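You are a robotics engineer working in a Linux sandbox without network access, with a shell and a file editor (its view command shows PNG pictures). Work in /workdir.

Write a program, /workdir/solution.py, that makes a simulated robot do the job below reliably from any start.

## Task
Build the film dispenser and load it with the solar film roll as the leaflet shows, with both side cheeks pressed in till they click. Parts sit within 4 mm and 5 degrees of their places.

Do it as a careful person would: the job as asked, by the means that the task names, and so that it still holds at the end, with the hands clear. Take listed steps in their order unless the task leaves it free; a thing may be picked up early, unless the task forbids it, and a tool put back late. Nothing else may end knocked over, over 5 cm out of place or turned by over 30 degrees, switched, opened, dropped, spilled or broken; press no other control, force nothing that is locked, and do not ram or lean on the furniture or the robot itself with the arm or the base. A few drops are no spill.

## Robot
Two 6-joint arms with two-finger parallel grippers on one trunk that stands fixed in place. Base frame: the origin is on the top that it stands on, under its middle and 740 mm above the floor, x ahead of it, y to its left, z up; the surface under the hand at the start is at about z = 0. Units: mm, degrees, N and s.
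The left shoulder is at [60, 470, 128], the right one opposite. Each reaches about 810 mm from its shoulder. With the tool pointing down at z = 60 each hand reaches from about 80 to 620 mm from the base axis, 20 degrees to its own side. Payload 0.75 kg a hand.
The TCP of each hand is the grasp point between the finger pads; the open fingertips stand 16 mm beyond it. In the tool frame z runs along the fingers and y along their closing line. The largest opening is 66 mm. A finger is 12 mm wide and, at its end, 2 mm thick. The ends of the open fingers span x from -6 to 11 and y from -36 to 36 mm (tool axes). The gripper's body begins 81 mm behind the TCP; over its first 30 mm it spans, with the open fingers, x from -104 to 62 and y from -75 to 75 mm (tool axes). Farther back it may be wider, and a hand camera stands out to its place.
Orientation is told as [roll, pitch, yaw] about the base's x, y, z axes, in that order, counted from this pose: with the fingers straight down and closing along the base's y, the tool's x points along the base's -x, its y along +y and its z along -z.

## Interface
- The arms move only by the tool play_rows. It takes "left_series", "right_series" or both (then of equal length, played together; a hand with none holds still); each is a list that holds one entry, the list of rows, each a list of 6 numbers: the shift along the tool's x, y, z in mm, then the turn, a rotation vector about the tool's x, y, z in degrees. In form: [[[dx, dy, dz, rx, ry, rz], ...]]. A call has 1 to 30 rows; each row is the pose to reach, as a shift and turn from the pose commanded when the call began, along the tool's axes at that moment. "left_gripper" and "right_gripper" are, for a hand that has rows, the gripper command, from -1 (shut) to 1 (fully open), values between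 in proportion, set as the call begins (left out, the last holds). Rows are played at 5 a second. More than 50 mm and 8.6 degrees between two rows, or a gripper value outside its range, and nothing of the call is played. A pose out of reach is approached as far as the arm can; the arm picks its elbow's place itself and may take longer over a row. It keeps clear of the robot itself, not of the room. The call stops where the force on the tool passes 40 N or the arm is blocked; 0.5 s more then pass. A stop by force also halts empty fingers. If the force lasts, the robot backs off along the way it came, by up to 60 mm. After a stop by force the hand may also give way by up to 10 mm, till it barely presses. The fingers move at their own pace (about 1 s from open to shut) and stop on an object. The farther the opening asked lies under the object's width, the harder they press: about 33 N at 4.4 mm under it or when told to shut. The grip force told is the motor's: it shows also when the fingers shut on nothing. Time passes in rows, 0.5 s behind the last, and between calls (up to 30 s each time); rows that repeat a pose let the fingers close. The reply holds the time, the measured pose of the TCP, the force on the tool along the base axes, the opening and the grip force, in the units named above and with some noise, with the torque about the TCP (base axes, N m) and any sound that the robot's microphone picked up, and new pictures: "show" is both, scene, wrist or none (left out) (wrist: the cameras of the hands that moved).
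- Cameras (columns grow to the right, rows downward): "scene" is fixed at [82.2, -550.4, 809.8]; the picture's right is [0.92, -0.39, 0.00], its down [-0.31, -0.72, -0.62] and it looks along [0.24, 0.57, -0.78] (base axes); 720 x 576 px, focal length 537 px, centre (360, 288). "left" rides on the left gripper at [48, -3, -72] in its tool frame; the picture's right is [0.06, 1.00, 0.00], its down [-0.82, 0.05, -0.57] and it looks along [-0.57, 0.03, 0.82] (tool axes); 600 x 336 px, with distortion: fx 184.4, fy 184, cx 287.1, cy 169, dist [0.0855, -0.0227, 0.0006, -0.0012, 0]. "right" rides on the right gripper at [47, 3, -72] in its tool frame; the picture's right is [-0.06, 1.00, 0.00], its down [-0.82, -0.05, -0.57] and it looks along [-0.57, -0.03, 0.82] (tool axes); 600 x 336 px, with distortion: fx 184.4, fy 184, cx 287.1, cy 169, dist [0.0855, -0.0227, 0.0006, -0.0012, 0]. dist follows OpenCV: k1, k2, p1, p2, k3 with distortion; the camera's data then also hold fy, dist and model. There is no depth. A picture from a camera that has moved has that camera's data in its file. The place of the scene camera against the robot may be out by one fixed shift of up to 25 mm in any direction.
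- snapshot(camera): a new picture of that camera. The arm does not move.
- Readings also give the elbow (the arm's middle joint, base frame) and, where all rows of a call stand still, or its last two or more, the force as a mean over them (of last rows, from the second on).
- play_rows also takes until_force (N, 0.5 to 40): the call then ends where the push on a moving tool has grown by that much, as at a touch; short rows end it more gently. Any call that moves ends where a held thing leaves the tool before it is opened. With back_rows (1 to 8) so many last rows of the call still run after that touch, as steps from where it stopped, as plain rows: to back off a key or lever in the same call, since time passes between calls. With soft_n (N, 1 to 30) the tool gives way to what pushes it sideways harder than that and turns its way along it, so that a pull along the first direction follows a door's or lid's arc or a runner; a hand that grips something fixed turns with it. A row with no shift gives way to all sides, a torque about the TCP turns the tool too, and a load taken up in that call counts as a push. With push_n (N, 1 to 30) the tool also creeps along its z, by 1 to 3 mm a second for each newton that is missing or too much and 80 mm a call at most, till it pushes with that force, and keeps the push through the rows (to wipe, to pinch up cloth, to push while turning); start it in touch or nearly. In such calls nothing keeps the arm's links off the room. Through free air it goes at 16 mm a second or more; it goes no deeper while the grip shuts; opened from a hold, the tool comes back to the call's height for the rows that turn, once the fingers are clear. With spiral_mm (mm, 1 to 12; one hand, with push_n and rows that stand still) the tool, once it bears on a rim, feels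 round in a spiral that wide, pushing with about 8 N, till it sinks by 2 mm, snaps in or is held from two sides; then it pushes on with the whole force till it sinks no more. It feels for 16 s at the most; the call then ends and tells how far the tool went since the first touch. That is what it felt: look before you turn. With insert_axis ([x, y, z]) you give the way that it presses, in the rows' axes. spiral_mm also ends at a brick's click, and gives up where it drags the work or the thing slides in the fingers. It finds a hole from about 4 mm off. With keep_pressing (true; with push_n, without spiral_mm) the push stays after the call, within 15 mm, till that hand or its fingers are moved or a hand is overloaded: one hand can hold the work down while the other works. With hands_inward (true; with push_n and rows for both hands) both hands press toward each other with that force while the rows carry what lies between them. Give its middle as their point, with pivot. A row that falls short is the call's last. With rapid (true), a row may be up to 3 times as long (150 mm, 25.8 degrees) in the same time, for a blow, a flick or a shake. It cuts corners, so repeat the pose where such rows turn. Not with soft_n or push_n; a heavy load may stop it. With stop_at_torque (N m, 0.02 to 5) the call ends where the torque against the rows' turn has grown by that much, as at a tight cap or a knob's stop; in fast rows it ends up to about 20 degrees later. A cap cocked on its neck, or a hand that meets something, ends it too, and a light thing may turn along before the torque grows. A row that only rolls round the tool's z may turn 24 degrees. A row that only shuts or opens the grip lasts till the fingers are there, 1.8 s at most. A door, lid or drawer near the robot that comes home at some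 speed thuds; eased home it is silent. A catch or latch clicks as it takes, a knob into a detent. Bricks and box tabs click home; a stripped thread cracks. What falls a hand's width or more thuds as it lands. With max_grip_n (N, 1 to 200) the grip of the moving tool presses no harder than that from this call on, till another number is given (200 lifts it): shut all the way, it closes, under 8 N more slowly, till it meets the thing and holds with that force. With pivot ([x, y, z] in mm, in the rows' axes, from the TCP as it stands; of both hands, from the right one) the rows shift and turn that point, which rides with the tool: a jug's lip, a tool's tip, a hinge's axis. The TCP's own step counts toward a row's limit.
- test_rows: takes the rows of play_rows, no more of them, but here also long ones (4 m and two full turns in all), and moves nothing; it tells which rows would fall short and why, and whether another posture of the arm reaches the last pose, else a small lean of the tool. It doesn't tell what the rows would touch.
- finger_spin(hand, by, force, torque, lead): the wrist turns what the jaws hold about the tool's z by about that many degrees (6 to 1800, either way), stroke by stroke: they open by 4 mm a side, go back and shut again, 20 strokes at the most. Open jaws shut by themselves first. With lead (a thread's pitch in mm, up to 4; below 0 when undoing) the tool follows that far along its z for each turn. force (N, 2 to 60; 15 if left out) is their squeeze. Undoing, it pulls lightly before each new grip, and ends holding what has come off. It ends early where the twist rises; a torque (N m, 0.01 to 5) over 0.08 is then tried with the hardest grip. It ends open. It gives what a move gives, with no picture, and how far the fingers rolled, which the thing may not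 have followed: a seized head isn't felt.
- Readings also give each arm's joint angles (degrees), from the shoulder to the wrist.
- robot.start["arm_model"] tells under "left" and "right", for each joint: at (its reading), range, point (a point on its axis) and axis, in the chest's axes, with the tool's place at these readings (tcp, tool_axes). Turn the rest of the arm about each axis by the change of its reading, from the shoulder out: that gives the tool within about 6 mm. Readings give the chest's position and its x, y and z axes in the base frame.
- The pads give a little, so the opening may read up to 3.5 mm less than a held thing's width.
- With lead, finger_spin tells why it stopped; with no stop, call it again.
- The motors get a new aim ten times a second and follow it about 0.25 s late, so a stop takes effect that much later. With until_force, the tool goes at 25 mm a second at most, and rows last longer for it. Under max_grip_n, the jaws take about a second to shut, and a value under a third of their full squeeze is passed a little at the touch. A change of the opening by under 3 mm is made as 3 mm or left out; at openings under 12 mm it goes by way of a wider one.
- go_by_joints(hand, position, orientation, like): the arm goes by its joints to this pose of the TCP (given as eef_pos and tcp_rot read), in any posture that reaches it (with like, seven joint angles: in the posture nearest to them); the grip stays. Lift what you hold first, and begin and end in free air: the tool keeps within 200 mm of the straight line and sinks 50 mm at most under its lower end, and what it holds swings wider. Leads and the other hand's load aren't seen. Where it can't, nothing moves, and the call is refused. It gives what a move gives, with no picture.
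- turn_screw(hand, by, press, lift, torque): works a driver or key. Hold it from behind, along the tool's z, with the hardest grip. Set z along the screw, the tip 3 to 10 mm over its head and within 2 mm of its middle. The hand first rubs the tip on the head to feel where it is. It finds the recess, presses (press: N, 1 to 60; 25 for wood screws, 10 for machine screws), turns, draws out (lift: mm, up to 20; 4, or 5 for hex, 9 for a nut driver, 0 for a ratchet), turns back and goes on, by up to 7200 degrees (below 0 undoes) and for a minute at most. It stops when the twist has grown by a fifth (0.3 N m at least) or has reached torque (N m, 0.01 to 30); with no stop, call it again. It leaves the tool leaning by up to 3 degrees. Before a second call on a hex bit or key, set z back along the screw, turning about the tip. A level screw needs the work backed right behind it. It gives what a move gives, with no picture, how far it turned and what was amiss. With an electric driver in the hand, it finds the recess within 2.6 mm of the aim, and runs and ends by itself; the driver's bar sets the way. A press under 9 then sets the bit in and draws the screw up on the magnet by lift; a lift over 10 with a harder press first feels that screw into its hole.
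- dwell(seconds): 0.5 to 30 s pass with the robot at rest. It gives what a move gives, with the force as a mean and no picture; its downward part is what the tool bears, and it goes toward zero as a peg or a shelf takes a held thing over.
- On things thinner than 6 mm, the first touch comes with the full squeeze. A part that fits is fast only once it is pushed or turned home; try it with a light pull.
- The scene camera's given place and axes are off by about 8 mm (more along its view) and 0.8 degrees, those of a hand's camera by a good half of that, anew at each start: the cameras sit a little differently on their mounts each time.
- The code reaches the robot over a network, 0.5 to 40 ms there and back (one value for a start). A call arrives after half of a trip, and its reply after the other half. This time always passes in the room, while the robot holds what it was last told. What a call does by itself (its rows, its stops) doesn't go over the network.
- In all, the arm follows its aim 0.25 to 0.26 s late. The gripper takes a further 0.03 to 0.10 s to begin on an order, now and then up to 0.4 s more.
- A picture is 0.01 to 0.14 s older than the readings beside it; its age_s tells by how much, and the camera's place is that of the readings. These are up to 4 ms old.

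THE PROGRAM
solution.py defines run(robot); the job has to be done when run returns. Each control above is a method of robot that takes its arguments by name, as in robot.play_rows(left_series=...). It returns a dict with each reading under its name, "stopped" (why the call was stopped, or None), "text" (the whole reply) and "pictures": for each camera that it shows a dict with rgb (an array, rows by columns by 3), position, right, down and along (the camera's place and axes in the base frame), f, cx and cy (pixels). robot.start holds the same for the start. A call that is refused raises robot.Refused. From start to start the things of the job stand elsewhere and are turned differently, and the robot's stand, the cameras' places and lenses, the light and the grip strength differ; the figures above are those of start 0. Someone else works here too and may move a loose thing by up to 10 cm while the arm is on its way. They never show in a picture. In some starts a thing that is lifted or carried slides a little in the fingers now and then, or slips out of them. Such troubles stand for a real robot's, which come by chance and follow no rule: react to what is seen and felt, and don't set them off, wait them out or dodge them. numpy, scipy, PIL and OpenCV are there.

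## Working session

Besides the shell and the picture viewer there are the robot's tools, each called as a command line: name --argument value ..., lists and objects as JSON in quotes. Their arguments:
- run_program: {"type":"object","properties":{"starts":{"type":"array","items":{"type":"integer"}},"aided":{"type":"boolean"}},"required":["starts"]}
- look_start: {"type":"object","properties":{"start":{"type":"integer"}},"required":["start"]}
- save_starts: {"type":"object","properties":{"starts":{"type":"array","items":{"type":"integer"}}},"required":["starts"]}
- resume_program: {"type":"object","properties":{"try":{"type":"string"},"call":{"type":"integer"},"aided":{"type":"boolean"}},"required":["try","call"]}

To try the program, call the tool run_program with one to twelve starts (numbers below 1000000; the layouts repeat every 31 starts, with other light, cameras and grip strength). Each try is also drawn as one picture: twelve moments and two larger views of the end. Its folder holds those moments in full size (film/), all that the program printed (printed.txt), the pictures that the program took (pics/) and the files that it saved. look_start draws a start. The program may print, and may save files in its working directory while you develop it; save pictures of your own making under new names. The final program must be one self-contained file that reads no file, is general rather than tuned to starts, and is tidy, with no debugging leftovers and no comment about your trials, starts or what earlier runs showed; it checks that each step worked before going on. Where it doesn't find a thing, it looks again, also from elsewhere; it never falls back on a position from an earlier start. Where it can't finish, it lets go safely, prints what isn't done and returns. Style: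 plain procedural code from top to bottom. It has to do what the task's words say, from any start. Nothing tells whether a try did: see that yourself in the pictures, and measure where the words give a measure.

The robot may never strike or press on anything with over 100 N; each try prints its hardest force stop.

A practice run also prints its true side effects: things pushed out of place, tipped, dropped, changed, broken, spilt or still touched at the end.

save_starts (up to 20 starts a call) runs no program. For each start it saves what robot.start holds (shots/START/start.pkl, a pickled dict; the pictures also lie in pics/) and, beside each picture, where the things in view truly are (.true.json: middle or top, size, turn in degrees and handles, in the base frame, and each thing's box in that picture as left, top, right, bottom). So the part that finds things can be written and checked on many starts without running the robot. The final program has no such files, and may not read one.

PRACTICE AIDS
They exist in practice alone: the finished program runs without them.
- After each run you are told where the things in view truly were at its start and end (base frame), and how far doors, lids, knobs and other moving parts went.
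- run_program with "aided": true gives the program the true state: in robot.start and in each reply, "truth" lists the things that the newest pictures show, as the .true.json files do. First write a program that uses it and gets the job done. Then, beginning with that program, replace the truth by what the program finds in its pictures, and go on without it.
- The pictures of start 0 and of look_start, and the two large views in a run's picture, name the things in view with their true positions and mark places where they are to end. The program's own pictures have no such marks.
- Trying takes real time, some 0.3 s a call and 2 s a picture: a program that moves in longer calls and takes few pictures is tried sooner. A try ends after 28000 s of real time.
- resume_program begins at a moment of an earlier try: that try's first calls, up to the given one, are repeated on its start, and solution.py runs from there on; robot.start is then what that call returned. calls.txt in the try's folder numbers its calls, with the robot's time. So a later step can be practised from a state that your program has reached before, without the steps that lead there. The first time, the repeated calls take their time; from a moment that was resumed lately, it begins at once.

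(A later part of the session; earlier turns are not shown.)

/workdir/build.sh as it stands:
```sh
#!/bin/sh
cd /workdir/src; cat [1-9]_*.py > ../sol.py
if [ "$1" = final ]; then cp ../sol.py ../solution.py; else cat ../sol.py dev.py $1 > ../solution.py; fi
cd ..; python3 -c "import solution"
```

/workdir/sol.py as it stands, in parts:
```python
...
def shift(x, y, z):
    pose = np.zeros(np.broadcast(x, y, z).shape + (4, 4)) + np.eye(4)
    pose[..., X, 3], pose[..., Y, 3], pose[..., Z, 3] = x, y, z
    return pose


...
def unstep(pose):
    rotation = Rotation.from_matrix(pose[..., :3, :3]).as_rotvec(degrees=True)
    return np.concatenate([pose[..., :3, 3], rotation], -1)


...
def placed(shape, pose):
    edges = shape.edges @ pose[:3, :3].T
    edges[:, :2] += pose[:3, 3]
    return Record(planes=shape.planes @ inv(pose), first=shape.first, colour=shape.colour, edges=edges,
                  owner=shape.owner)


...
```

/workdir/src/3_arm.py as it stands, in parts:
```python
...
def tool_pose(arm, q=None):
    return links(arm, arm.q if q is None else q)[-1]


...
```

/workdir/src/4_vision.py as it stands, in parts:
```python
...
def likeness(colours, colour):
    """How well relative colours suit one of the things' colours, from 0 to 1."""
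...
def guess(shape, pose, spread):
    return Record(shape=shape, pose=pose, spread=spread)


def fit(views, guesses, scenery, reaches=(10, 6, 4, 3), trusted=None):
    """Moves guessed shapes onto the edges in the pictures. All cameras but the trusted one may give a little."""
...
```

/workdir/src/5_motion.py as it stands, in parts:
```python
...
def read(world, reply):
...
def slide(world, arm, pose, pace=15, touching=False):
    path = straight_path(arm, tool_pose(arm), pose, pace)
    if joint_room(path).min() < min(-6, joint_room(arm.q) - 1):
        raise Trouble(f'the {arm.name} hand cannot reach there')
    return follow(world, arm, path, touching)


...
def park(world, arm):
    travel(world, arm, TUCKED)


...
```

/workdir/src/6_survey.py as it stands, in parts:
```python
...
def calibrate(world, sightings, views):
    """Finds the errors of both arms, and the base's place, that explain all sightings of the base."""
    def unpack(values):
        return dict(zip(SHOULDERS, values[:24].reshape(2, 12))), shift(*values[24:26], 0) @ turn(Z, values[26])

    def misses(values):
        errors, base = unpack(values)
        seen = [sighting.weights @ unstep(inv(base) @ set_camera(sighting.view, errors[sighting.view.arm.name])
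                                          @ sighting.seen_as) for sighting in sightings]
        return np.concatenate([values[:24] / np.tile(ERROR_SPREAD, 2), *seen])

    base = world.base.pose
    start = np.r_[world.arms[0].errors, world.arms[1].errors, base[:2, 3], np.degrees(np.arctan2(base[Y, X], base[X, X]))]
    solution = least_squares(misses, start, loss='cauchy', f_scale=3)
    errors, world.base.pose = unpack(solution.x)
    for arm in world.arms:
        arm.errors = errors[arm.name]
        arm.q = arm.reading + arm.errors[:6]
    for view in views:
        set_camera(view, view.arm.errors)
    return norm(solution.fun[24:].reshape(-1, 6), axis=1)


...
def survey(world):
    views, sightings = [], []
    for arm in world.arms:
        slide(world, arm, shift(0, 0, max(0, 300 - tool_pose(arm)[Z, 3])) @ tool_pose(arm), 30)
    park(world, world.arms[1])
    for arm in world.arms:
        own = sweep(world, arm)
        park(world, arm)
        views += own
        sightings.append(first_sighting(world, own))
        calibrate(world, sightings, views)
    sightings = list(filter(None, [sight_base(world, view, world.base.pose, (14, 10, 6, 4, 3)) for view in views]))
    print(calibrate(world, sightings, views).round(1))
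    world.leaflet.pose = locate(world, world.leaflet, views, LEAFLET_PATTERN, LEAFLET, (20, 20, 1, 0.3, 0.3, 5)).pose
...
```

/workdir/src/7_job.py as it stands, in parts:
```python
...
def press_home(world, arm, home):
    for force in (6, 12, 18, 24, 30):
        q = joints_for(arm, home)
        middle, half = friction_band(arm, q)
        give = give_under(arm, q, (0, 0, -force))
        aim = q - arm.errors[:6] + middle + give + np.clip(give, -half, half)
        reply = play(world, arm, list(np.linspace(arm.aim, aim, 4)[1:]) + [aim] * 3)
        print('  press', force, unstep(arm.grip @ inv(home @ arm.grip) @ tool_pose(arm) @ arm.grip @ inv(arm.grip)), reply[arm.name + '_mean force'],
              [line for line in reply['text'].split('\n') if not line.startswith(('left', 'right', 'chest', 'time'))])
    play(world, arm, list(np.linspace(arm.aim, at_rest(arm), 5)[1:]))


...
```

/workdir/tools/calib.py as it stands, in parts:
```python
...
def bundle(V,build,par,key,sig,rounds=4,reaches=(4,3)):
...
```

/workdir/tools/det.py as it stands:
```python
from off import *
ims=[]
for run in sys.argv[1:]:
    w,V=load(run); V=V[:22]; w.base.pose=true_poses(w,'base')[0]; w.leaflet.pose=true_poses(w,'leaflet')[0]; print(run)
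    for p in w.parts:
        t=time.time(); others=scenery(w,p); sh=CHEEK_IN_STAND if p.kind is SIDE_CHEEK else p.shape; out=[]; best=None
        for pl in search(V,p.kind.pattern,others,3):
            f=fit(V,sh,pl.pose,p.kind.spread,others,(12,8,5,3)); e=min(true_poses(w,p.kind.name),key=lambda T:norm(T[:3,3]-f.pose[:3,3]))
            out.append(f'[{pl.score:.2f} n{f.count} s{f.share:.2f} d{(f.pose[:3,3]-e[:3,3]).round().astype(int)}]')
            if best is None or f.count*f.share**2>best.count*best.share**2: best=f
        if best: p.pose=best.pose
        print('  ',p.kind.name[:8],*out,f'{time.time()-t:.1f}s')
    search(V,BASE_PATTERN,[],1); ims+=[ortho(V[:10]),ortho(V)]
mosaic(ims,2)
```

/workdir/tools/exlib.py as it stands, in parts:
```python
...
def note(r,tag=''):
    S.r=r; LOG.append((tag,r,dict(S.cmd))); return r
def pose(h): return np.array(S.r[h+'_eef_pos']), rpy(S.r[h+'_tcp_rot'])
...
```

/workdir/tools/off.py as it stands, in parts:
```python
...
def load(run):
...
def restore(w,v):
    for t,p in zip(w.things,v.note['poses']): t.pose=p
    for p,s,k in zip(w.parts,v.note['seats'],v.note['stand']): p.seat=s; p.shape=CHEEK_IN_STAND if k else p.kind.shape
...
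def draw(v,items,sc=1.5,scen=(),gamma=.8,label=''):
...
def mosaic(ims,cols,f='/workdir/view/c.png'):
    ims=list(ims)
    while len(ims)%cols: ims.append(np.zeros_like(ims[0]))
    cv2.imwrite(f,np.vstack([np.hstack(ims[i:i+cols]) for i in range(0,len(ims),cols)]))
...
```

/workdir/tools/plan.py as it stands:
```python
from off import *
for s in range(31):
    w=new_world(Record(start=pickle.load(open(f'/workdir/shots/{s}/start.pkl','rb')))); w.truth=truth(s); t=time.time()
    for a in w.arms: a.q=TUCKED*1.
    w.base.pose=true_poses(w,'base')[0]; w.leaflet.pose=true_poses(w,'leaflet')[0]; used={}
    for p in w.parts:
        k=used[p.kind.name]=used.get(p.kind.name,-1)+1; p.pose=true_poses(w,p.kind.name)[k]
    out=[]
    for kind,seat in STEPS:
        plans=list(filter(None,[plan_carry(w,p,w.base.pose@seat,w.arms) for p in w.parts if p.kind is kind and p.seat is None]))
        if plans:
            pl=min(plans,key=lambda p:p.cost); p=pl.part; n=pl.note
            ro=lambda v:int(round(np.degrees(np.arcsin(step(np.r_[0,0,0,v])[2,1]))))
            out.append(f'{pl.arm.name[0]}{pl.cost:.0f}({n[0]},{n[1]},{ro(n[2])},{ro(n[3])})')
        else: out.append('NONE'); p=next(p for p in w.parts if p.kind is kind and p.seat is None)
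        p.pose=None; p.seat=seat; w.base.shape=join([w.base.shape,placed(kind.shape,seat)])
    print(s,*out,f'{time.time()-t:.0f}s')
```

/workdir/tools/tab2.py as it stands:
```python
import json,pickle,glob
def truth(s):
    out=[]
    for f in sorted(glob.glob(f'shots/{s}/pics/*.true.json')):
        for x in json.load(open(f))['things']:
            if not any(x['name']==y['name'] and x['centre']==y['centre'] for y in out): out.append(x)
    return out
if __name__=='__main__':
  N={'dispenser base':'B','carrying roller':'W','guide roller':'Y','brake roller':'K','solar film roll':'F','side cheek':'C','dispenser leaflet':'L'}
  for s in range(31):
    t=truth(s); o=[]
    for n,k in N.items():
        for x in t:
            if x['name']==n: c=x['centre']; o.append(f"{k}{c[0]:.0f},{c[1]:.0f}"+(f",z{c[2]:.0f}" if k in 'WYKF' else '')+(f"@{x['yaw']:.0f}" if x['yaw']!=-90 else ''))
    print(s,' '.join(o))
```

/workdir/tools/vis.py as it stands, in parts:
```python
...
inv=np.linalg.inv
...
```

run_program --starts '[12]' --aided true

```text
start 12: the program ran to its end; ended at 1 s after 1 calls; force stops 0; side effects: none; picture: runs/010_start12/film.png
truly, at the start (base frame, mm): dispenser base middle [260.0, -44.0, 12.0], turned -163.0 degrees; carrying roller middle [108.0, 220.0, 11.0], turned 150.0 degrees; guide roller middle [313.0, 300.0, 20.0], turned -90.0 degrees; brake roller middle [368.0, 300.0, 20.0], turned -90.0 degrees; carrying roller middle [552.0, 391.0, 11.0], turned -90.0 degrees; solar film roll middle [425.0, -446.0, 27.0], turned -6.0 degrees; side cheek middle [405.0, -275.0, 69.0], turned -90.0 degrees; side cheek middle [405.0, -345.0, 69.0], turned -90.0 degrees; dispenser leaflet middle [590.0, 17.0, 133.0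], turned -84.0 degrees
truly, at the end (base frame, mm): dispenser base middle [260.0, -44.0, 12.0], turned -163.0 degrees; carrying roller middle [108.0, 220.0, 11.0], turned 150.0 degrees; guide roller middle [313.0, 300.0, 20.0], turned -90.0 degrees; brake roller middle [368.0, 300.0, 20.0], turned -90.0 degrees; carrying roller middle [552.0, 391.0, 11.0], turned -90.0 degrees; solar film roll middle [425.0, -446.0, 27.0], turned -6.0 degrees; side cheek middle [405.0, -275.0, 69.0], turned -90.0 degrees; side cheek middle [405.0, -345.0, 69.0], turned -90.0 degrees; dispenser leaflet middle [590.0, 17.0, 133.0], turned -84.0 degrees
Traceback (most recent call last):
  File "solution.py", line 1129, in run
    try: _run(Spy(robot))
         ~~~~^^^^^^^^^^^^
  File "solution.py", line 1091, in run
    survey(world)
    ~~~~~~^^^^^^^
  File "solution.py", line 902, in survey
    slide(world, arm, shift(0, 0, max(0, 300 - tool_pose(arm)[Z, 3])) @ tool_pose(arm), 30)
    ~~~~~^^^^^^^^^^^^^^^^^^^^^^^^^^^^^^^^^^^^^^^^^^^^^^^^^^^^^^^^^^^^^^^^^^^^^^^^^^^^^^^^^^
  File "solution.py", line 629, in slide
    raise Trouble(f'the {arm.name} hand cannot reach there')
<run_path>.Trouble: the right hand cannot reach there

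calls 2 pictures 3 cpu 0 time 1.4
```

```bash
cd /workdir; python3 - <<'E'
s=open('src/6_survey.py').read()
s=s.replace('''    for arm in world.arms:
        slide(world, arm, shift(0, 0, max(0, 300 - tool_pose(arm)[Z, 3])) @ tool_pose(arm), 30)
    park(world, world.arms[1])
''','''    park(world, world.arms[1])
''')
open('src/6_survey.py','w').write(s)
E
./build.sh; wc -l src/*.py
```

```text
   63 src/1_geometry.py
  135 src/2_shapes.py
   93 src/3_arm.py
  271 src/4_vision.py
  206 src/5_motion.py
  160 src/6_survey.py
  158 src/7_job.py
   12 src/9_run.py
   33 src/dev.py
 1131 total
```

run_program --starts '[12]' --aided true

```text
start 12: the program ran to its end; ended at 245 s after 87 calls; force stops 0; side effects: fd cheek0 is still touched; picture: runs/011_start12/film.png
truly, at the start (base frame, mm): dispenser base middle [260.0, -44.0, 12.0], turned -163.0 degrees; carrying roller middle [108.0, 220.0, 11.0], turned 150.0 degrees; guide roller middle [313.0, 300.0, 20.0], turned -90.0 degrees; brake roller middle [368.0, 300.0, 20.0], turned -90.0 degrees; carrying roller middle [552.0, 391.0, 11.0], turned -90.0 degrees; solar film roll middle [425.0, -446.0, 27.0], turned -6.0 degrees; side cheek middle [405.0, -275.0, 69.0], turned -90.0 degrees; side cheek middle [405.0, -345.0, 69.0], turned -90.0 degrees; dispenser leaflet middle [590.0, 17.0, 133.0], turned -84.0 degrees
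truly, at the end (base frame, mm): dispenser base middle [260.0, -44.0, 12.0], turned -163.0 degrees; carrying roller middle [108.0, 220.0, 11.0], turned 150.0 degrees; guide roller middle [313.0, 300.0, 20.0], turned -90.0 degrees; brake roller middle [368.0, 300.0, 20.0], turned -90.0 degrees; carrying roller middle [552.0, 391.0, 11.0], turned -90.0 degrees; solar film roll middle [425.0, -446.0, 27.0], turned -6.0 degrees; side cheek middle [384.0, -9.0, 70.0], turned -163.0 degrees; side cheek middle [405.0, -345.0, 69.0], turned -90.0 degrees; dispenser leaflet middle [590.0, 17.0, 133.0], turned -84.0 degrees
[2.1 0.5 1.3 1.1 1.7 1.8 1.7 1. ]
[1.9 2.  1.8 2.3 2.  2.7 3.2 1.6 1.3 1.2 1.2 1.6 1.4 2.7 1.3 2.3 1.8 2.3 1.4 0.9]
side cheek [ 405.99 -277.43   79.73   -0.12   -0.15   89.93] 454 0.76
side cheek [ 405.82 -347.8    79.78   -0.12   -0.22   89.8 ] 381 0.85
carrying roller [108.12 219.19   9.2   -0.66   0.16 149.52] 454 0.91
carrying roller [553.09 389.85  10.67  -0.58   0.61  89.04] 294 0.96
guide roller [314.56 298.11  18.08   0.25  -0.24  90.02] 480 0.81
film roll [ 426.25 -451.22   23.86    0.1    -0.01  175.39] 153 0.52
brake roller [369.94 298.42  17.16   0.25  -0.24  89.97] 502 0.83
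side cheek right 7 (10, 0, array([0., 0., 0.]), array([  0.,   0., 180.]))
  above [-0.2   1.91  1.05 -0.32  0.01 -0.29] [0.26 0.1  0.6  0.16 0.31 0.17] 121 0.89
  down [ 0.76 -0.42  0.26 -0.05  0.03 -0.47]
  shut 26.2 [ 0.23 -0.52  0.17  0.05 -0.07 -0.47]
  lifted 26.2
  part [-0.18  0.5  -0.35 -0.02  0.17 -0.35] 199 0.69 base [ 0.1   1.48  0.36 -0.17  0.18  0.1 ] 445 0.85
  miss [ 0.17  2.78  1.88 -0.08  0.18 -0.53]
  part [ 0.02  0.04  0.21  0.01 -0.13 -0.05] 217 0.7 base [-0.24  0.03  0.28 -0.15  0.2   0.01] 454 0.86
  miss [-0.09  0.33  2.89 -0.14 -0.43 -0.48]
  part [-0.22  0.18 -0.05  0.03  0.06  0.05] 197 0.65 base [ 0.43 -0.04  0.61 -0.15  0.15 -0.01] 376 0.81
  miss [ 0.23  0.5   1.65  0.08 -0.1   0.07]
Traceback (most recent call last):
  File "solution.py", line 1127, in run
    try: _run(Spy(robot))
         ~~~~^^^^^^^^^^^^
  File "solution.py", line 1096, in run
    put_in(world, plan.arm, seat)
    ~~~~~~^^^^^^^^^^^^^^^^^^^^^^^
  File "solution.py", line 1071, in put_in
    print('  in', (tool_pose(arm) - home)[:3, 3], reply[arm.name + '_mean force'],
                                                  ~~~~~^^^^^^^^^^^^^^^^^^^^^^^^^^
KeyError: 'right_mean force'

calls 88 pictures 33 cpu 45 time 244.7
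```

```bash
cd /workdir; sed -i "s/reply\[arm.name + '_mean force'\]/reply[arm.name + '_wrist_force']/" src/7_job.py; python3 - <<'E'
s=open('src/7_job.py').read()
s=s.replace("unstep(arm.grip @ inv(home @ arm.grip) @ tool_pose(arm) @ arm.grip @ inv(arm.grip))","unstep(inv(home @ arm.grip) @ tool_pose(arm) @ arm.grip)")
open('src/7_job.py','w').write(s)
E
./build.sh
```

```text
(no output)
```

run_program --starts '[12]' --aided true

```text
start 12: the program ran to its end; ended at 697 s after 325 calls; force stops 1, the hardest at 43 N; side effects: fd roll is still touched; picture: runs/012_start12/film.png
truly, at the start (base frame, mm): dispenser base middle [260.0, -44.0, 12.0], turned -163.0 degrees; carrying roller middle [108.0, 220.0, 11.0], turned 150.0 degrees; guide roller middle [313.0, 300.0, 20.0], turned -90.0 degrees; brake roller middle [368.0, 300.0, 20.0], turned -90.0 degrees; carrying roller middle [552.0, 391.0, 11.0], turned -90.0 degrees; solar film roll middle [425.0, -446.0, 27.0], turned -6.0 degrees; side cheek middle [405.0, -275.0, 69.0], turned -90.0 degrees; side cheek middle [405.0, -345.0, 69.0], turned -90.0 degrees; dispenser leaflet middle [590.0, 17.0, 133.0], turned -84.0 degrees
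truly, at the end (base frame, mm): dispenser base middle [260.0, -44.0, 12.0], turned -163.0 degrees; carrying roller middle [268.0, -68.0, 43.0], turned -163.0 degrees; guide roller middle [242.0, 10.0, 43.0], turned 17.0 degrees; brake roller middle [368.0, 300.0, 20.0], turned -90.0 degrees; carrying roller middle [254.0, -26.0, 43.0], turned 17.0 degrees; solar film roll middle [259.0, -55.0, 119.0], turned -166.0 degrees; side cheek middle [383.0, -9.0, 69.0], turned -162.0 degrees; side cheek middle [139.0, -85.0, 69.0], turned 17.0 degrees; dispenser leaflet middle [590.0, 17.0, 133.0], turned -84.0 degrees
 0.24  1.11  0.1  -0.05  0.03] 467 0.65
  miss [-0.4   0.85  0.9   0.33  0.21 -0.12]
  in [0.51 0.05 1.74] [-1.9, 2.3, -0.8] []
  part [-0.38 -0.    1.61  0.   -0.   -0.07] 171 0.9 base [-0.74 -0.1   1.18 -0.25 -0.08  0.07] 624 0.74
  seated [ 0.34 -0.08  0.17  0.25  0.07 -0.14]
film roll right 0 (0, 0, array([  0.,   0., 180.]), array([0., 0., 0.]))
  above [ 5.91 -1.35 -4.77 -0.   -0.25 -2.09] [2.82 0.16 1.14 0.01 0.64 0.23] 76 0.63
  above [11.75  0.13 -1.28 -0.   -0.42  0.13] [3.67 0.15 1.09 0.01 0.63 0.21] 76 0.72
  above [ 0.88  0.07 -0.05  0.   -0.2   0.04] [7.66 0.14 1.08 0.01 0.62 0.19] 82 0.81
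  down [-1.2   0.43 -0.26 -0.14 -0.05  0.2 ]
  shut 49.6 [-1.18  0.53 -0.25 -0.24  0.06  0.3 ]
  lifted 49.6
  part [ 0.   -0.75  0.98 -0.    0.18  0.46] 4 0.04 base [-0.95 -0.33  1.21 -0.07  0.09  0.05] 307 0.87
  miss [-3.1  -0.24  0.99  0.48  0.33  0.1 ]
  part [ 1.61  0.65  4.86 -0.   -3.54 -0.1 ] 6 0.06 base [-0.25 -0.01  0.97 -0.09  0.17  0.06] 308 0.87
  miss [ 1.4   0.12  5.49 -0.28 -3.72  0.26]
  part [ 0.   -0.03 -0.04  0.   -0.03  0.01] 1 0.01 base [ 0.08 -0.07  1.21 -0.08  0.12 -0.05] 310 0.87
  miss [-0.86  0.01  0.48 -0.07  0.23  0.34]
  part [-1.08 -1.26 -1.1   0.   -6.06 -0.76] 25 0.16 base [ 0.39  0.68  0.61 -0.03  0.02 -0.17] 276 0.81
  miss [-4.47 -2.01  5.33 -0.79 -5.48 -0.84]
Traceback (most recent call last):
  File "solution.py", line 1127, in run
    try: _run(Spy(robot))
         ~~~~^^^^^^^^^^^^
  File "solution.py", line 1096, in run
    put_in(world, plan.arm, seat)
    ~~~~~~^^^^^^^^^^^^^^^^^^^^^^^
  File "solution.py", line 1069, in put_in
    home = line_up(world, arm, seat, leave.turn, kind.heights[1], 1.5)
  File "solution.py", line 1040, in line_up
    settle(world, arm, over @ inv(arm.grip), 0.4, 8)
    ~~~~~~^^^^^^^^^^^^^^^^^^^^^^^^^^^^^^^^^^^^^^^^^^
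  File "solution.py", line 636, in settle
    slide(world, arm, pose, pace)
    ~~~~~^^^^^^^^^^^^^^^^^^^^^^^^
  File "solution.py", line 630, in slide
    return follow(world, arm, path, touching)
  File "solution.py", line 613, in follow
    reply = play(world, arm, aims + [aims[-1]] * 2 + [aims[-1] - lead + middle])
  File "solution.py", line 602, in play
    raise Trouble(f'the {arm.name} hand was stopped: {reply["stopped"]}')
<run_path>.Trouble: the right hand was stopped: stopped in row 4 (right hand): the force on the tool passed its limit at 43 N (the readings are from after the stop); the commanded pose is now the measured one

calls 326 pictures 99 cpu 66 time 696.6
```

```bash
cd /workdir; sed -n '17,200p' runs/012_start12/printed.txt | grep -v '^  miss\|^  part' | head -60 | cut -c1-230
```

```text
  in [-0.16  0.21  2.23] [-4.5, -6.9, -1.9] []
  press 6 [ 0.1   0.02  1.89  0.32  0.15 -0.02] [0.0, 0.2, 10.0] []
  press 12 [-0.52  0.31  0.85  0.51  0.56  0.01] [3.2, 5.6, 17.6] ['heard: snap']
  press 18 [-0.49  0.62  0.31  0.8   0.86 -0.15] [0.9, -1.3, 19.5] []
  press 24 [-0.47  0.65  0.14  1.29  1.17 -0.27] [4.1, 2.8, 26.0] []
  press 30 [-0.64  0.41 -0.61  1.69  1.57 -0.61] [6.3, 5.8, 29.2] []
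  seated [-0.37 -1.13  1.28  0.53  0.26  0.1 ]
side cheek right 0 (0, 0, array([0., 0., 0.]), array([0., 0., 0.]))
  above [-0.15  2.55  1.07 -0.22  0.1  -0.04] [0.24 0.13 0.74 0.19 0.31 0.2 ] 112 0.91
  down [-0.42 -0.76  0.06 -0.1  -0.08 -0.07]
  shut 26.2 [-0.71 -0.46 -0.05 -0.1  -0.08 -0.07]
  lifted 26.2
  in [-0.22  0.35  0.84] [0.7, 1.4, 5.7] []
  press 6 [ 0.15 -0.23  0.64 -0.19  0.16 -0.06] [1.0, 3.6, 14.5] []
  press 12 [ 0.76 -0.31 -0.36 -0.09  0.06  0.05] [0.4, 2.5, 16.2] ['heard: snap']
  press 18 [ 0.75 -0.33 -0.47 -0.19  0.16  0.05] [0.6, 1.5, 20.8] []
  press 24 [ 0.75 -0.33 -0.57 -0.19  0.16  0.05] [0.9, 6.4, 30.1] []
  press 30 [ 0.65  0.02 -0.97 -0.19  0.15  0.05] [1.7, 6.9, 31.2] []
  seated [ 0.62 -0.68  0.5   0.15  0.18 -0.02]
carrying roller left 15 (5, 0, array([0., 0., 0.]), array([16.,  0.,  0.]))
  above [ 0.4   0.64  0.88  0.   -0.02 -0.16] [2.74 0.1  1.63 0.01 0.65 0.15] 86 0.99
  down [-0.26 -0.3   0.6   0.23 -0.02  0.33]
  shut 21.1 [-0.26 -0.3   0.6   0.23 -0.02  0.33]
  lifted 21.1
  in [ 0.32 -0.74  1.24] [-1.2, 3.5, -2.8] []
  seated [ 0.06  0.16  0.75 -0.22  0.04  0.07]
carrying roller left 0 (0, 0, array([0., 0., 0.]), array([0., 0., 0.]))
  above [ 0.47  1.04  0.53  0.   -0.07  0.43] [2.61 0.11 1.66 0.01 0.65 0.14] 93 0.98
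  down [ 0.59  0.03  0.15 -0.24  0.16  0.04]
  shut 21.0 [ 0.66 -0.66  0.05  0.06  0.14  0.03]
  lifted 21.0
  in [ 0.26 -0.5   1.01] [2.0, -6.0, 5.6] []
  seated [ 0.44  0.72  0.49 -0.07  0.07 -0.1 ]
guide roller left 5 (0, 0, array([0., 0., 0.]), array([0., 0., 0.]))
  above [ 0.08  1.91  0.47 -0.    0.03 -0.13] [2.52 0.11 1.68 0.01 0.65 0.14] 92 0.97
  down [-0.1  -0.07  0.3   0.11 -0.12 -0.12]
  shut 21.0 [-0.41 -0.99  0.29  0.12 -0.02 -0.12]
  lifted 21.0
  in [0.51 0.05 1.74] [-1.9, 2.3, -0.8] []
  seated [ 0.34 -0.08  0.17  0.25  0.07 -0.14]
film roll right 0 (0, 0, array([  0.,   0., 180.]), array([0., 0., 0.]))
  above [ 5.91 -1.35 -4.77 -0.   -0.25 -2.09] [2.82 0.16 1.14 0.01 0.64 0.23] 76 0.63
  above [11.75  0.13 -1.28 -0.   -0.42  0.13] [3.67 0.15 1.09 0.01 0.63 0.21] 76 0.72
  above [ 0.88  0.07 -0.05  0.   -0.2   0.04] [7.66 0.14 1.08 0.01 0.62 0.19] 82 0.81
  down [-1.2   0.43 -0.26 -0.14 -0.05  0.2 ]
  shut 49.6 [-1.18  0.53 -0.25 -0.24  0.06  0.3 ]
  lifted 49.6
Traceback (most recent call last):
  File "solution.py", line 1127, in run
    try: _run(Spy(robot))
         ~~~~^^^^^^^^^^^^
  File "solution.py", line 1096, in run
    put_in(world, plan.arm, seat)
    ~~~~~~^^^^^^^^^^^^^^^^^^^^^^^
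  File "solution.py", line 1069, in put_in
    home = line_up(world, arm, seat, leave.turn, kind.heights[1], 1.5)
  File "solution.py", line 1040, in line_up
    settle(world, arm, over @ inv(arm.grip), 0.4, 8)
    ~~~~~~^^^^^^^^^^^^^^^^^^^^^^^^^^^^^^^^^^^^^^^^^^
  File "solution.py", line 636, in settle
```

View /workdir/runs/012_start12/film.png

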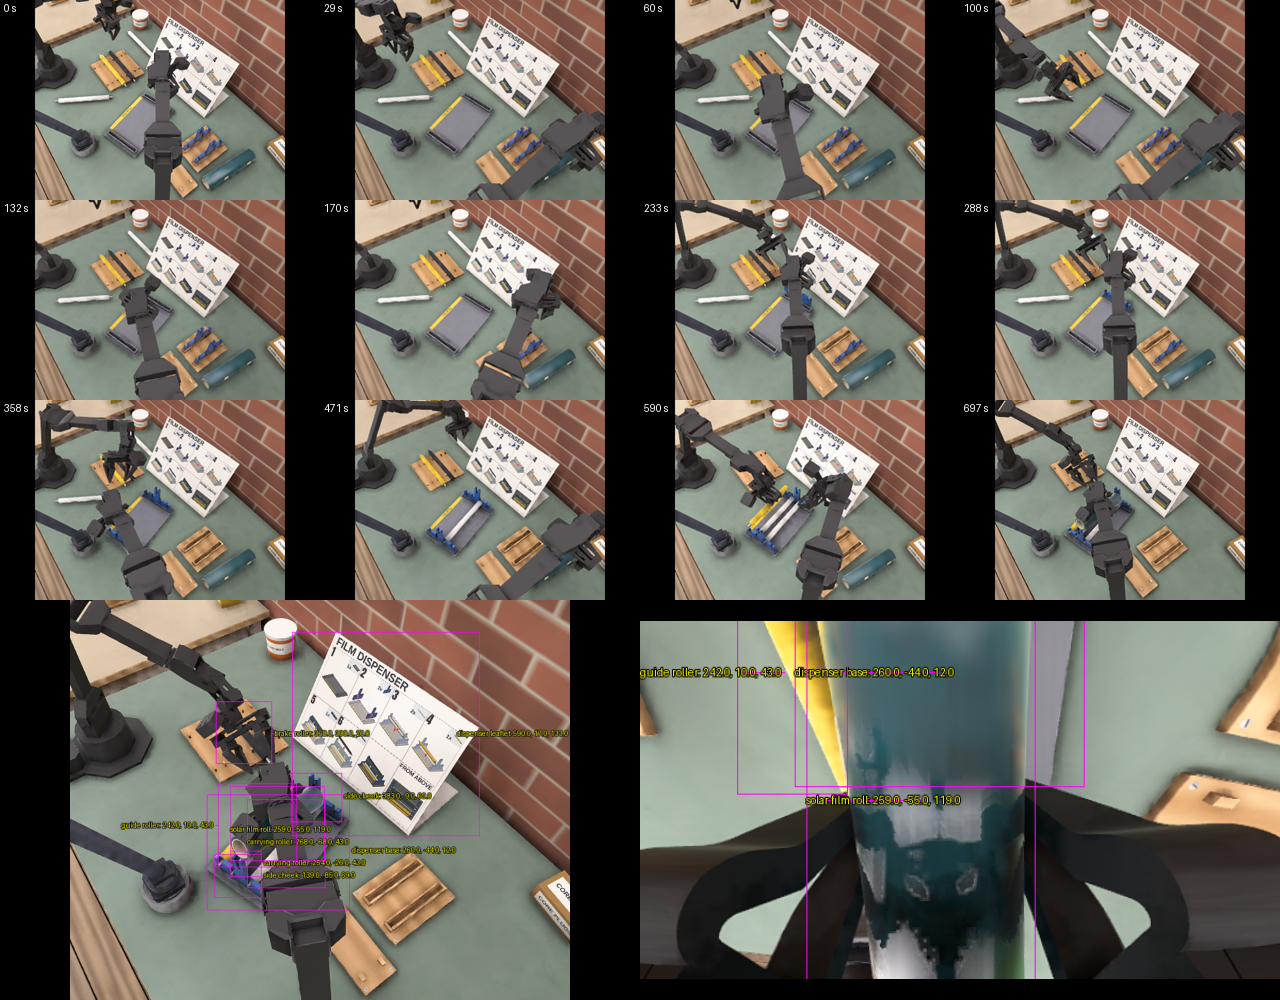

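```bash
cd /workdir
cat > tools/sh.py <<'E'
from off import *
w,V=load(sys.argv[1])
if len(sys.argv)==2: print([(i,v.call,v.arm.name[0],next(n for n in v.note['where'] if n not in('look','<listcomp>'))[:7]) for i,v in enumerate(V)]); sys.exit()
ims=[]
for i in map(int,sys.argv[4:]):
    v=V[i]; im=cv2.resize((255*(v.rgb[...,::-1]/255.)**.8).astype('uint8'),None,fx=float(sys.argv[3]),fy=float(sys.argv[3]),interpolation=cv2.INTER_CUBIC); cv2.putText(im,str(i),(4,14),0,.5,(0,0,255)); ims.append(im)
mosaic(ims,int(sys.argv[2]))
E
python3 tools/sh.py 12 | tail -c 520; python3 tools/sh.py 12 2 1.1 83 86 87 88 90 7
```

```text
61, 'r', 'look_at'), (76, 265, 'l', 'sight'), (77, 266, 'r', 'sight'), (78, 271, 'l', 'sight'), (79, 272, 'r', 'sight'), (80, 277, 'l', 'sight'), (81, 278, 'r', 'sight'), (82, 283, 'l', 'sight'), (83, 284, 'r', 'sight'), (84, 290, 'r', 'take'), (85, 292, 'r', 'take'), (86, 294, 'r', 'take'), (87, 302, 'l', 'look_at'), (88, 305, 'r', 'sight'), (89, 306, 'l', 'sight'), (90, 311, 'r', 'sight'), (91, 312, 'l', 'sight'), (92, 317, 'r', 'sight'), (93, 318, 'l', 'sight'), (94, 323, 'r', 'sight'), (95, 324, 'l', 'sight')]
```

View /workdir/view/c.png

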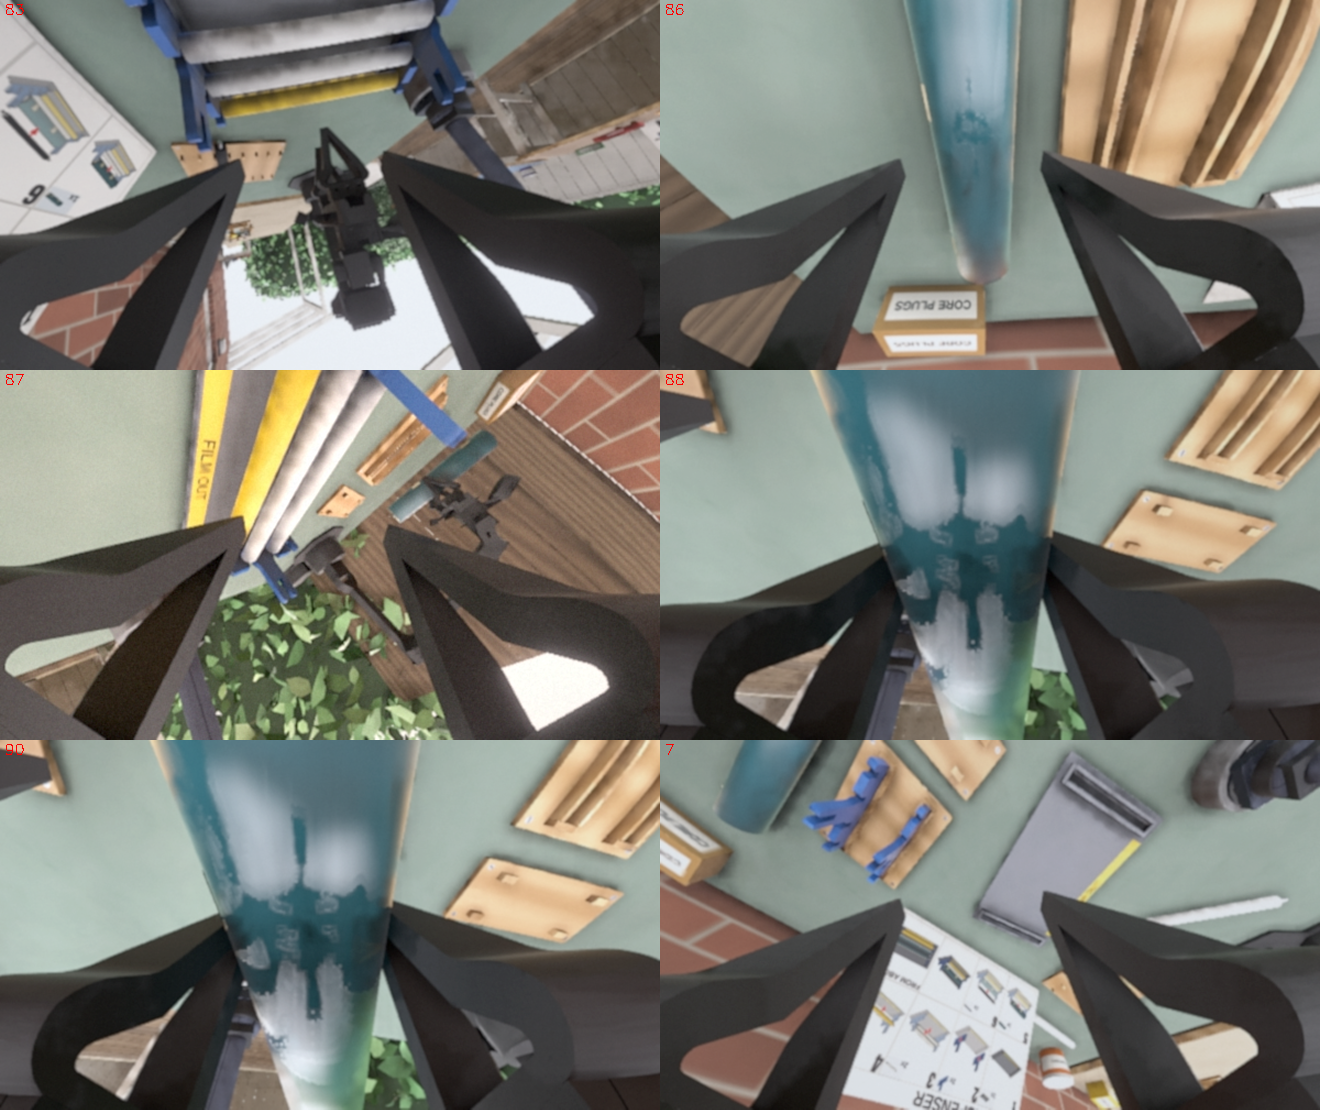

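```bash
cd /workdir; cat > tools/refit.py <<'E'
import off, sol, numpy as np, cv2
import calib, vis
from cheekfit import cheek_model
w,V=off.load('012_start12'); W=[]
for v in V:
    n=v.note
    if 'sight' not in n['where']: continue
    off.restore(w,v)
    ld=[l for l in n['loads'] if l]
    if not ld or ld[0][0]>1: continue
    p=w.parts[ld[0][0]]; f,=sol.fit([v],[sol.guess(sol.CHEEK,p.pose,(5,5,5,2,2,2))],[sol.placed(sol.BASE,w.base.pose)])
    if f.count<40: continue
    o=dict(f=v.lens.focal[0],fy=v.lens.focal[1],cx=v.lens.centre[0],cy=v.lens.centre[1],dist=v.lens.distortion,rgb=v.rgb,im=v.image,abl=v.colours)
    o['mask']=cv2.dilate((vis.likeness(v.colours,vis.BLACK)>.5).astype('f4'),np.ones((3,3)))
    o['T']=np.linalg.inv(v.camera)@f.pose@sol.shift(0,0,-sol.CHEEK_FOOT); W.append(o)
par=dict(t=5,ch=2.6,co=2.6,cv=4.4,nb=30,n1=22.1,n2=60.3,nw=4.7,z1=46,z2=54,tw=13.5,sb=84.8,lt=50,sw=4.6,top=120)
calib.bundle(W,cheek_model,par,'T',{'top':.01},rounds=5)
vis.mosaic([vis.draw(W[i],[W[i]['o']],2)[:500,250:950] for i in (0,1,-2,-1)],2,'view/c.png')
E
python3 tools/refit.py
```

```text
9 [0.59 0.28] {'t': 4.99, 'ch': 2.5, 'co': 2.32, 'cv': 4.07, 'nb': 29.82, 'n1': 22.04, 'n2': 60.05, 'nw': 4.56, 'z1': 44.76, 'z2': 54.0, 'tw': 13.55, 'sb': 85.28, 'lt': 50.35, 'sw': 4.76, 'top': 120.0}
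9 [0.6  0.25] {'t': 4.94, 'ch': 2.44, 'co': 2.44, 'cv': 4.14, 'nb': 29.75, 'n1': 22.07, 'n2': 59.96, 'nw': 4.55, 'z1': 44.03, 'z2': 53.81, 'tw': 13.57, 'sb': 85.28, 'lt': 50.42, 'sw': 4.87, 'top': 120.0}
9 [0.61 0.24] {'t': 4.86, 'ch': 2.54, 'co': 2.58, 'cv': 4.18, 'nb': 30.33, 'n1': 22.06, 'n2': 59.88, 'nw': 4.49, 'z1': 43.27, 'z2': 53.03, 'tw': 13.57, 'sb': 85.36, 'lt': 50.55, 'sw': 4.92, 'top': 120.0}
9 [0.62 0.24] {'t': 4.78, 'ch': 2.55, 'co': 2.73, 'cv': 4.25, 'nb': 30.43, 'n1': 22.02, 'n2': 59.72, 'nw': 4.47, 'z1': 42.67, 'z2': 51.8, 'tw': 13.6, 'sb': 85.32, 'lt': 50.61, 'sw': 4.97, 'top': 120.0}
9 [0.59 0.25] {'t': 4.81, 'ch': 2.56, 'co': 2.65, 'cv': 4.23, 'nb': 30.05, 'n1': 22.03, 'n2': 59.78, 'nw': 4.48, 'z1': 42.0, 'z2': 52.29, 'tw': 13.59, 'sb': 85.4, 'lt': 50.64, 'sw': 5.07, 'top': 120.0}
sd [0.14 0.19 0.25 0.26 4.57 0.13 0.2  0.12 1.1  1.91 0.08 0.23 0.22 0.07 0.01]
```

View /workdir/view/c.png

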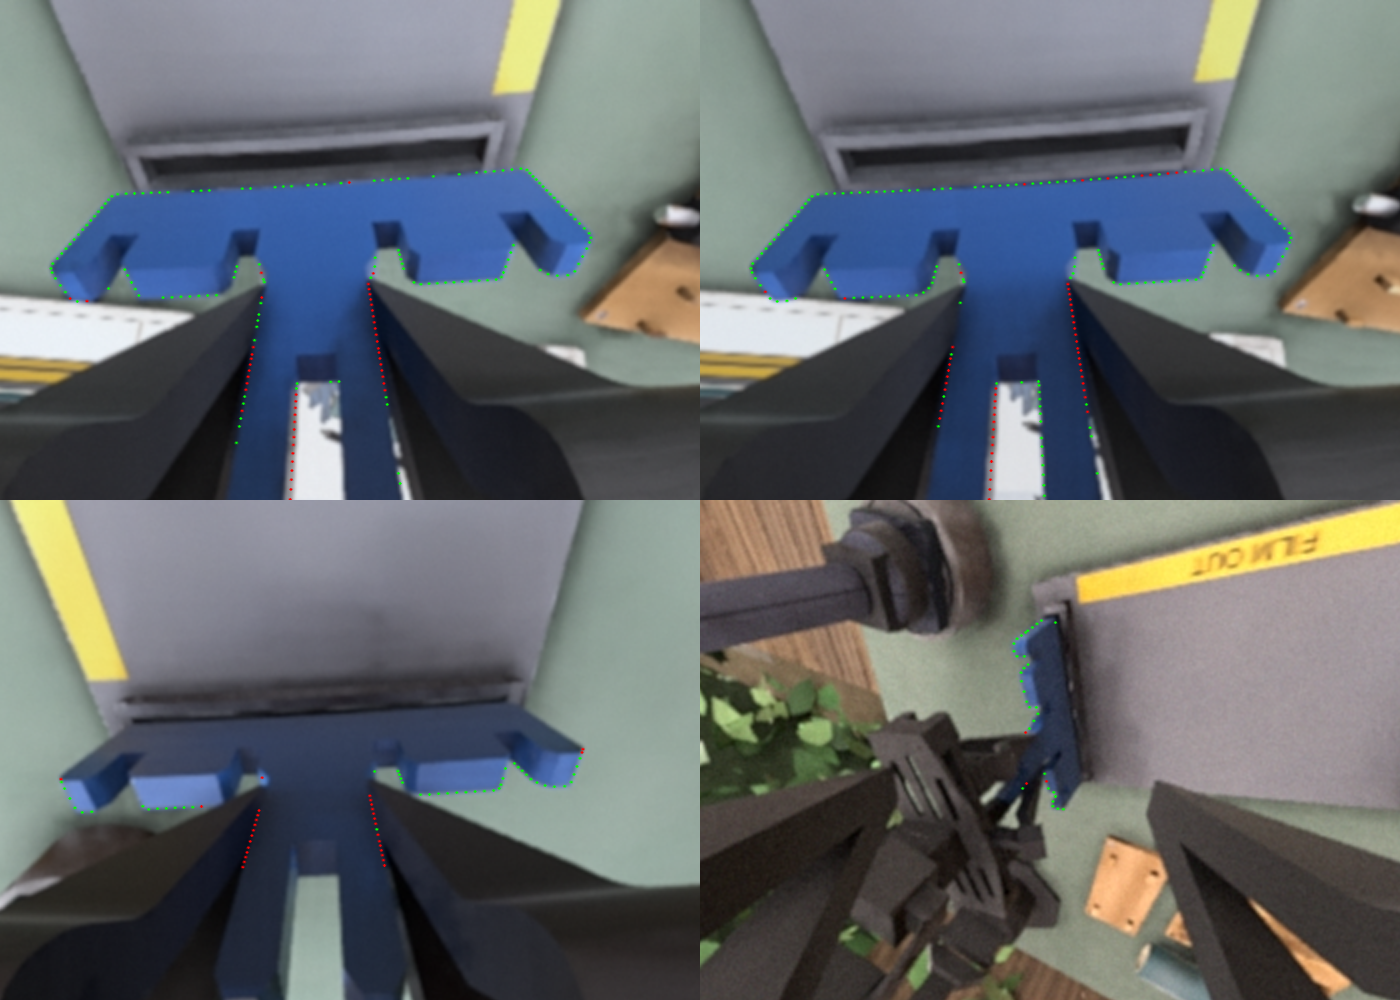

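```bash
cd /workdir; ls; ls src tools runs; wc -l src/*; cat build.sh
```

```text
build.sh
pics
runs
shots
sol.py
solution.py
src
start0
tools
view
runs:
002_start1
004_start1
005_start1
005_start2
006_start1
006_start12
006_start21
007_start1
008_start1
009_start0
009_start1
009_start23
010_start12
011_start12
012_start12

src:
1_geometry.py
2_shapes.py
3_arm.py
4_vision.py
5_motion.py
6_survey.py
7_job.py
9_run.py
dev.py

tools:
an1.py
an2.py
an3.py
body.py
calib.py
cams.py
cheekfit.py
col.py
crop.py
det.py
exlib.py
exlib2.py
fing.py
fingfit.py
grid.py
kin.py
misc.py
mont.py
off.py
plan.py
rect.py
refit.py
sh.py
show.py
tab.py
tab2.py
vis.py
x1.py
   63 src/1_geometry.py
  135 src/2_shapes.py
   93 src/3_arm.py
  271 src/4_vision.py
  206 src/5_motion.py
  160 src/6_survey.py
  158 src/7_job.py
   12 src/9_run.py
   33 src/dev.py
 1131 total
#!/bin/sh
cd /workdir/src; cat [1-9]_*.py > ../sol.py
if [ "$1" = final ]; then cp ../sol.py ../solution.py; else cat ../sol.py dev.py $1 > ../solution.py; fi
cd ..; python3 -c "import solution"
```

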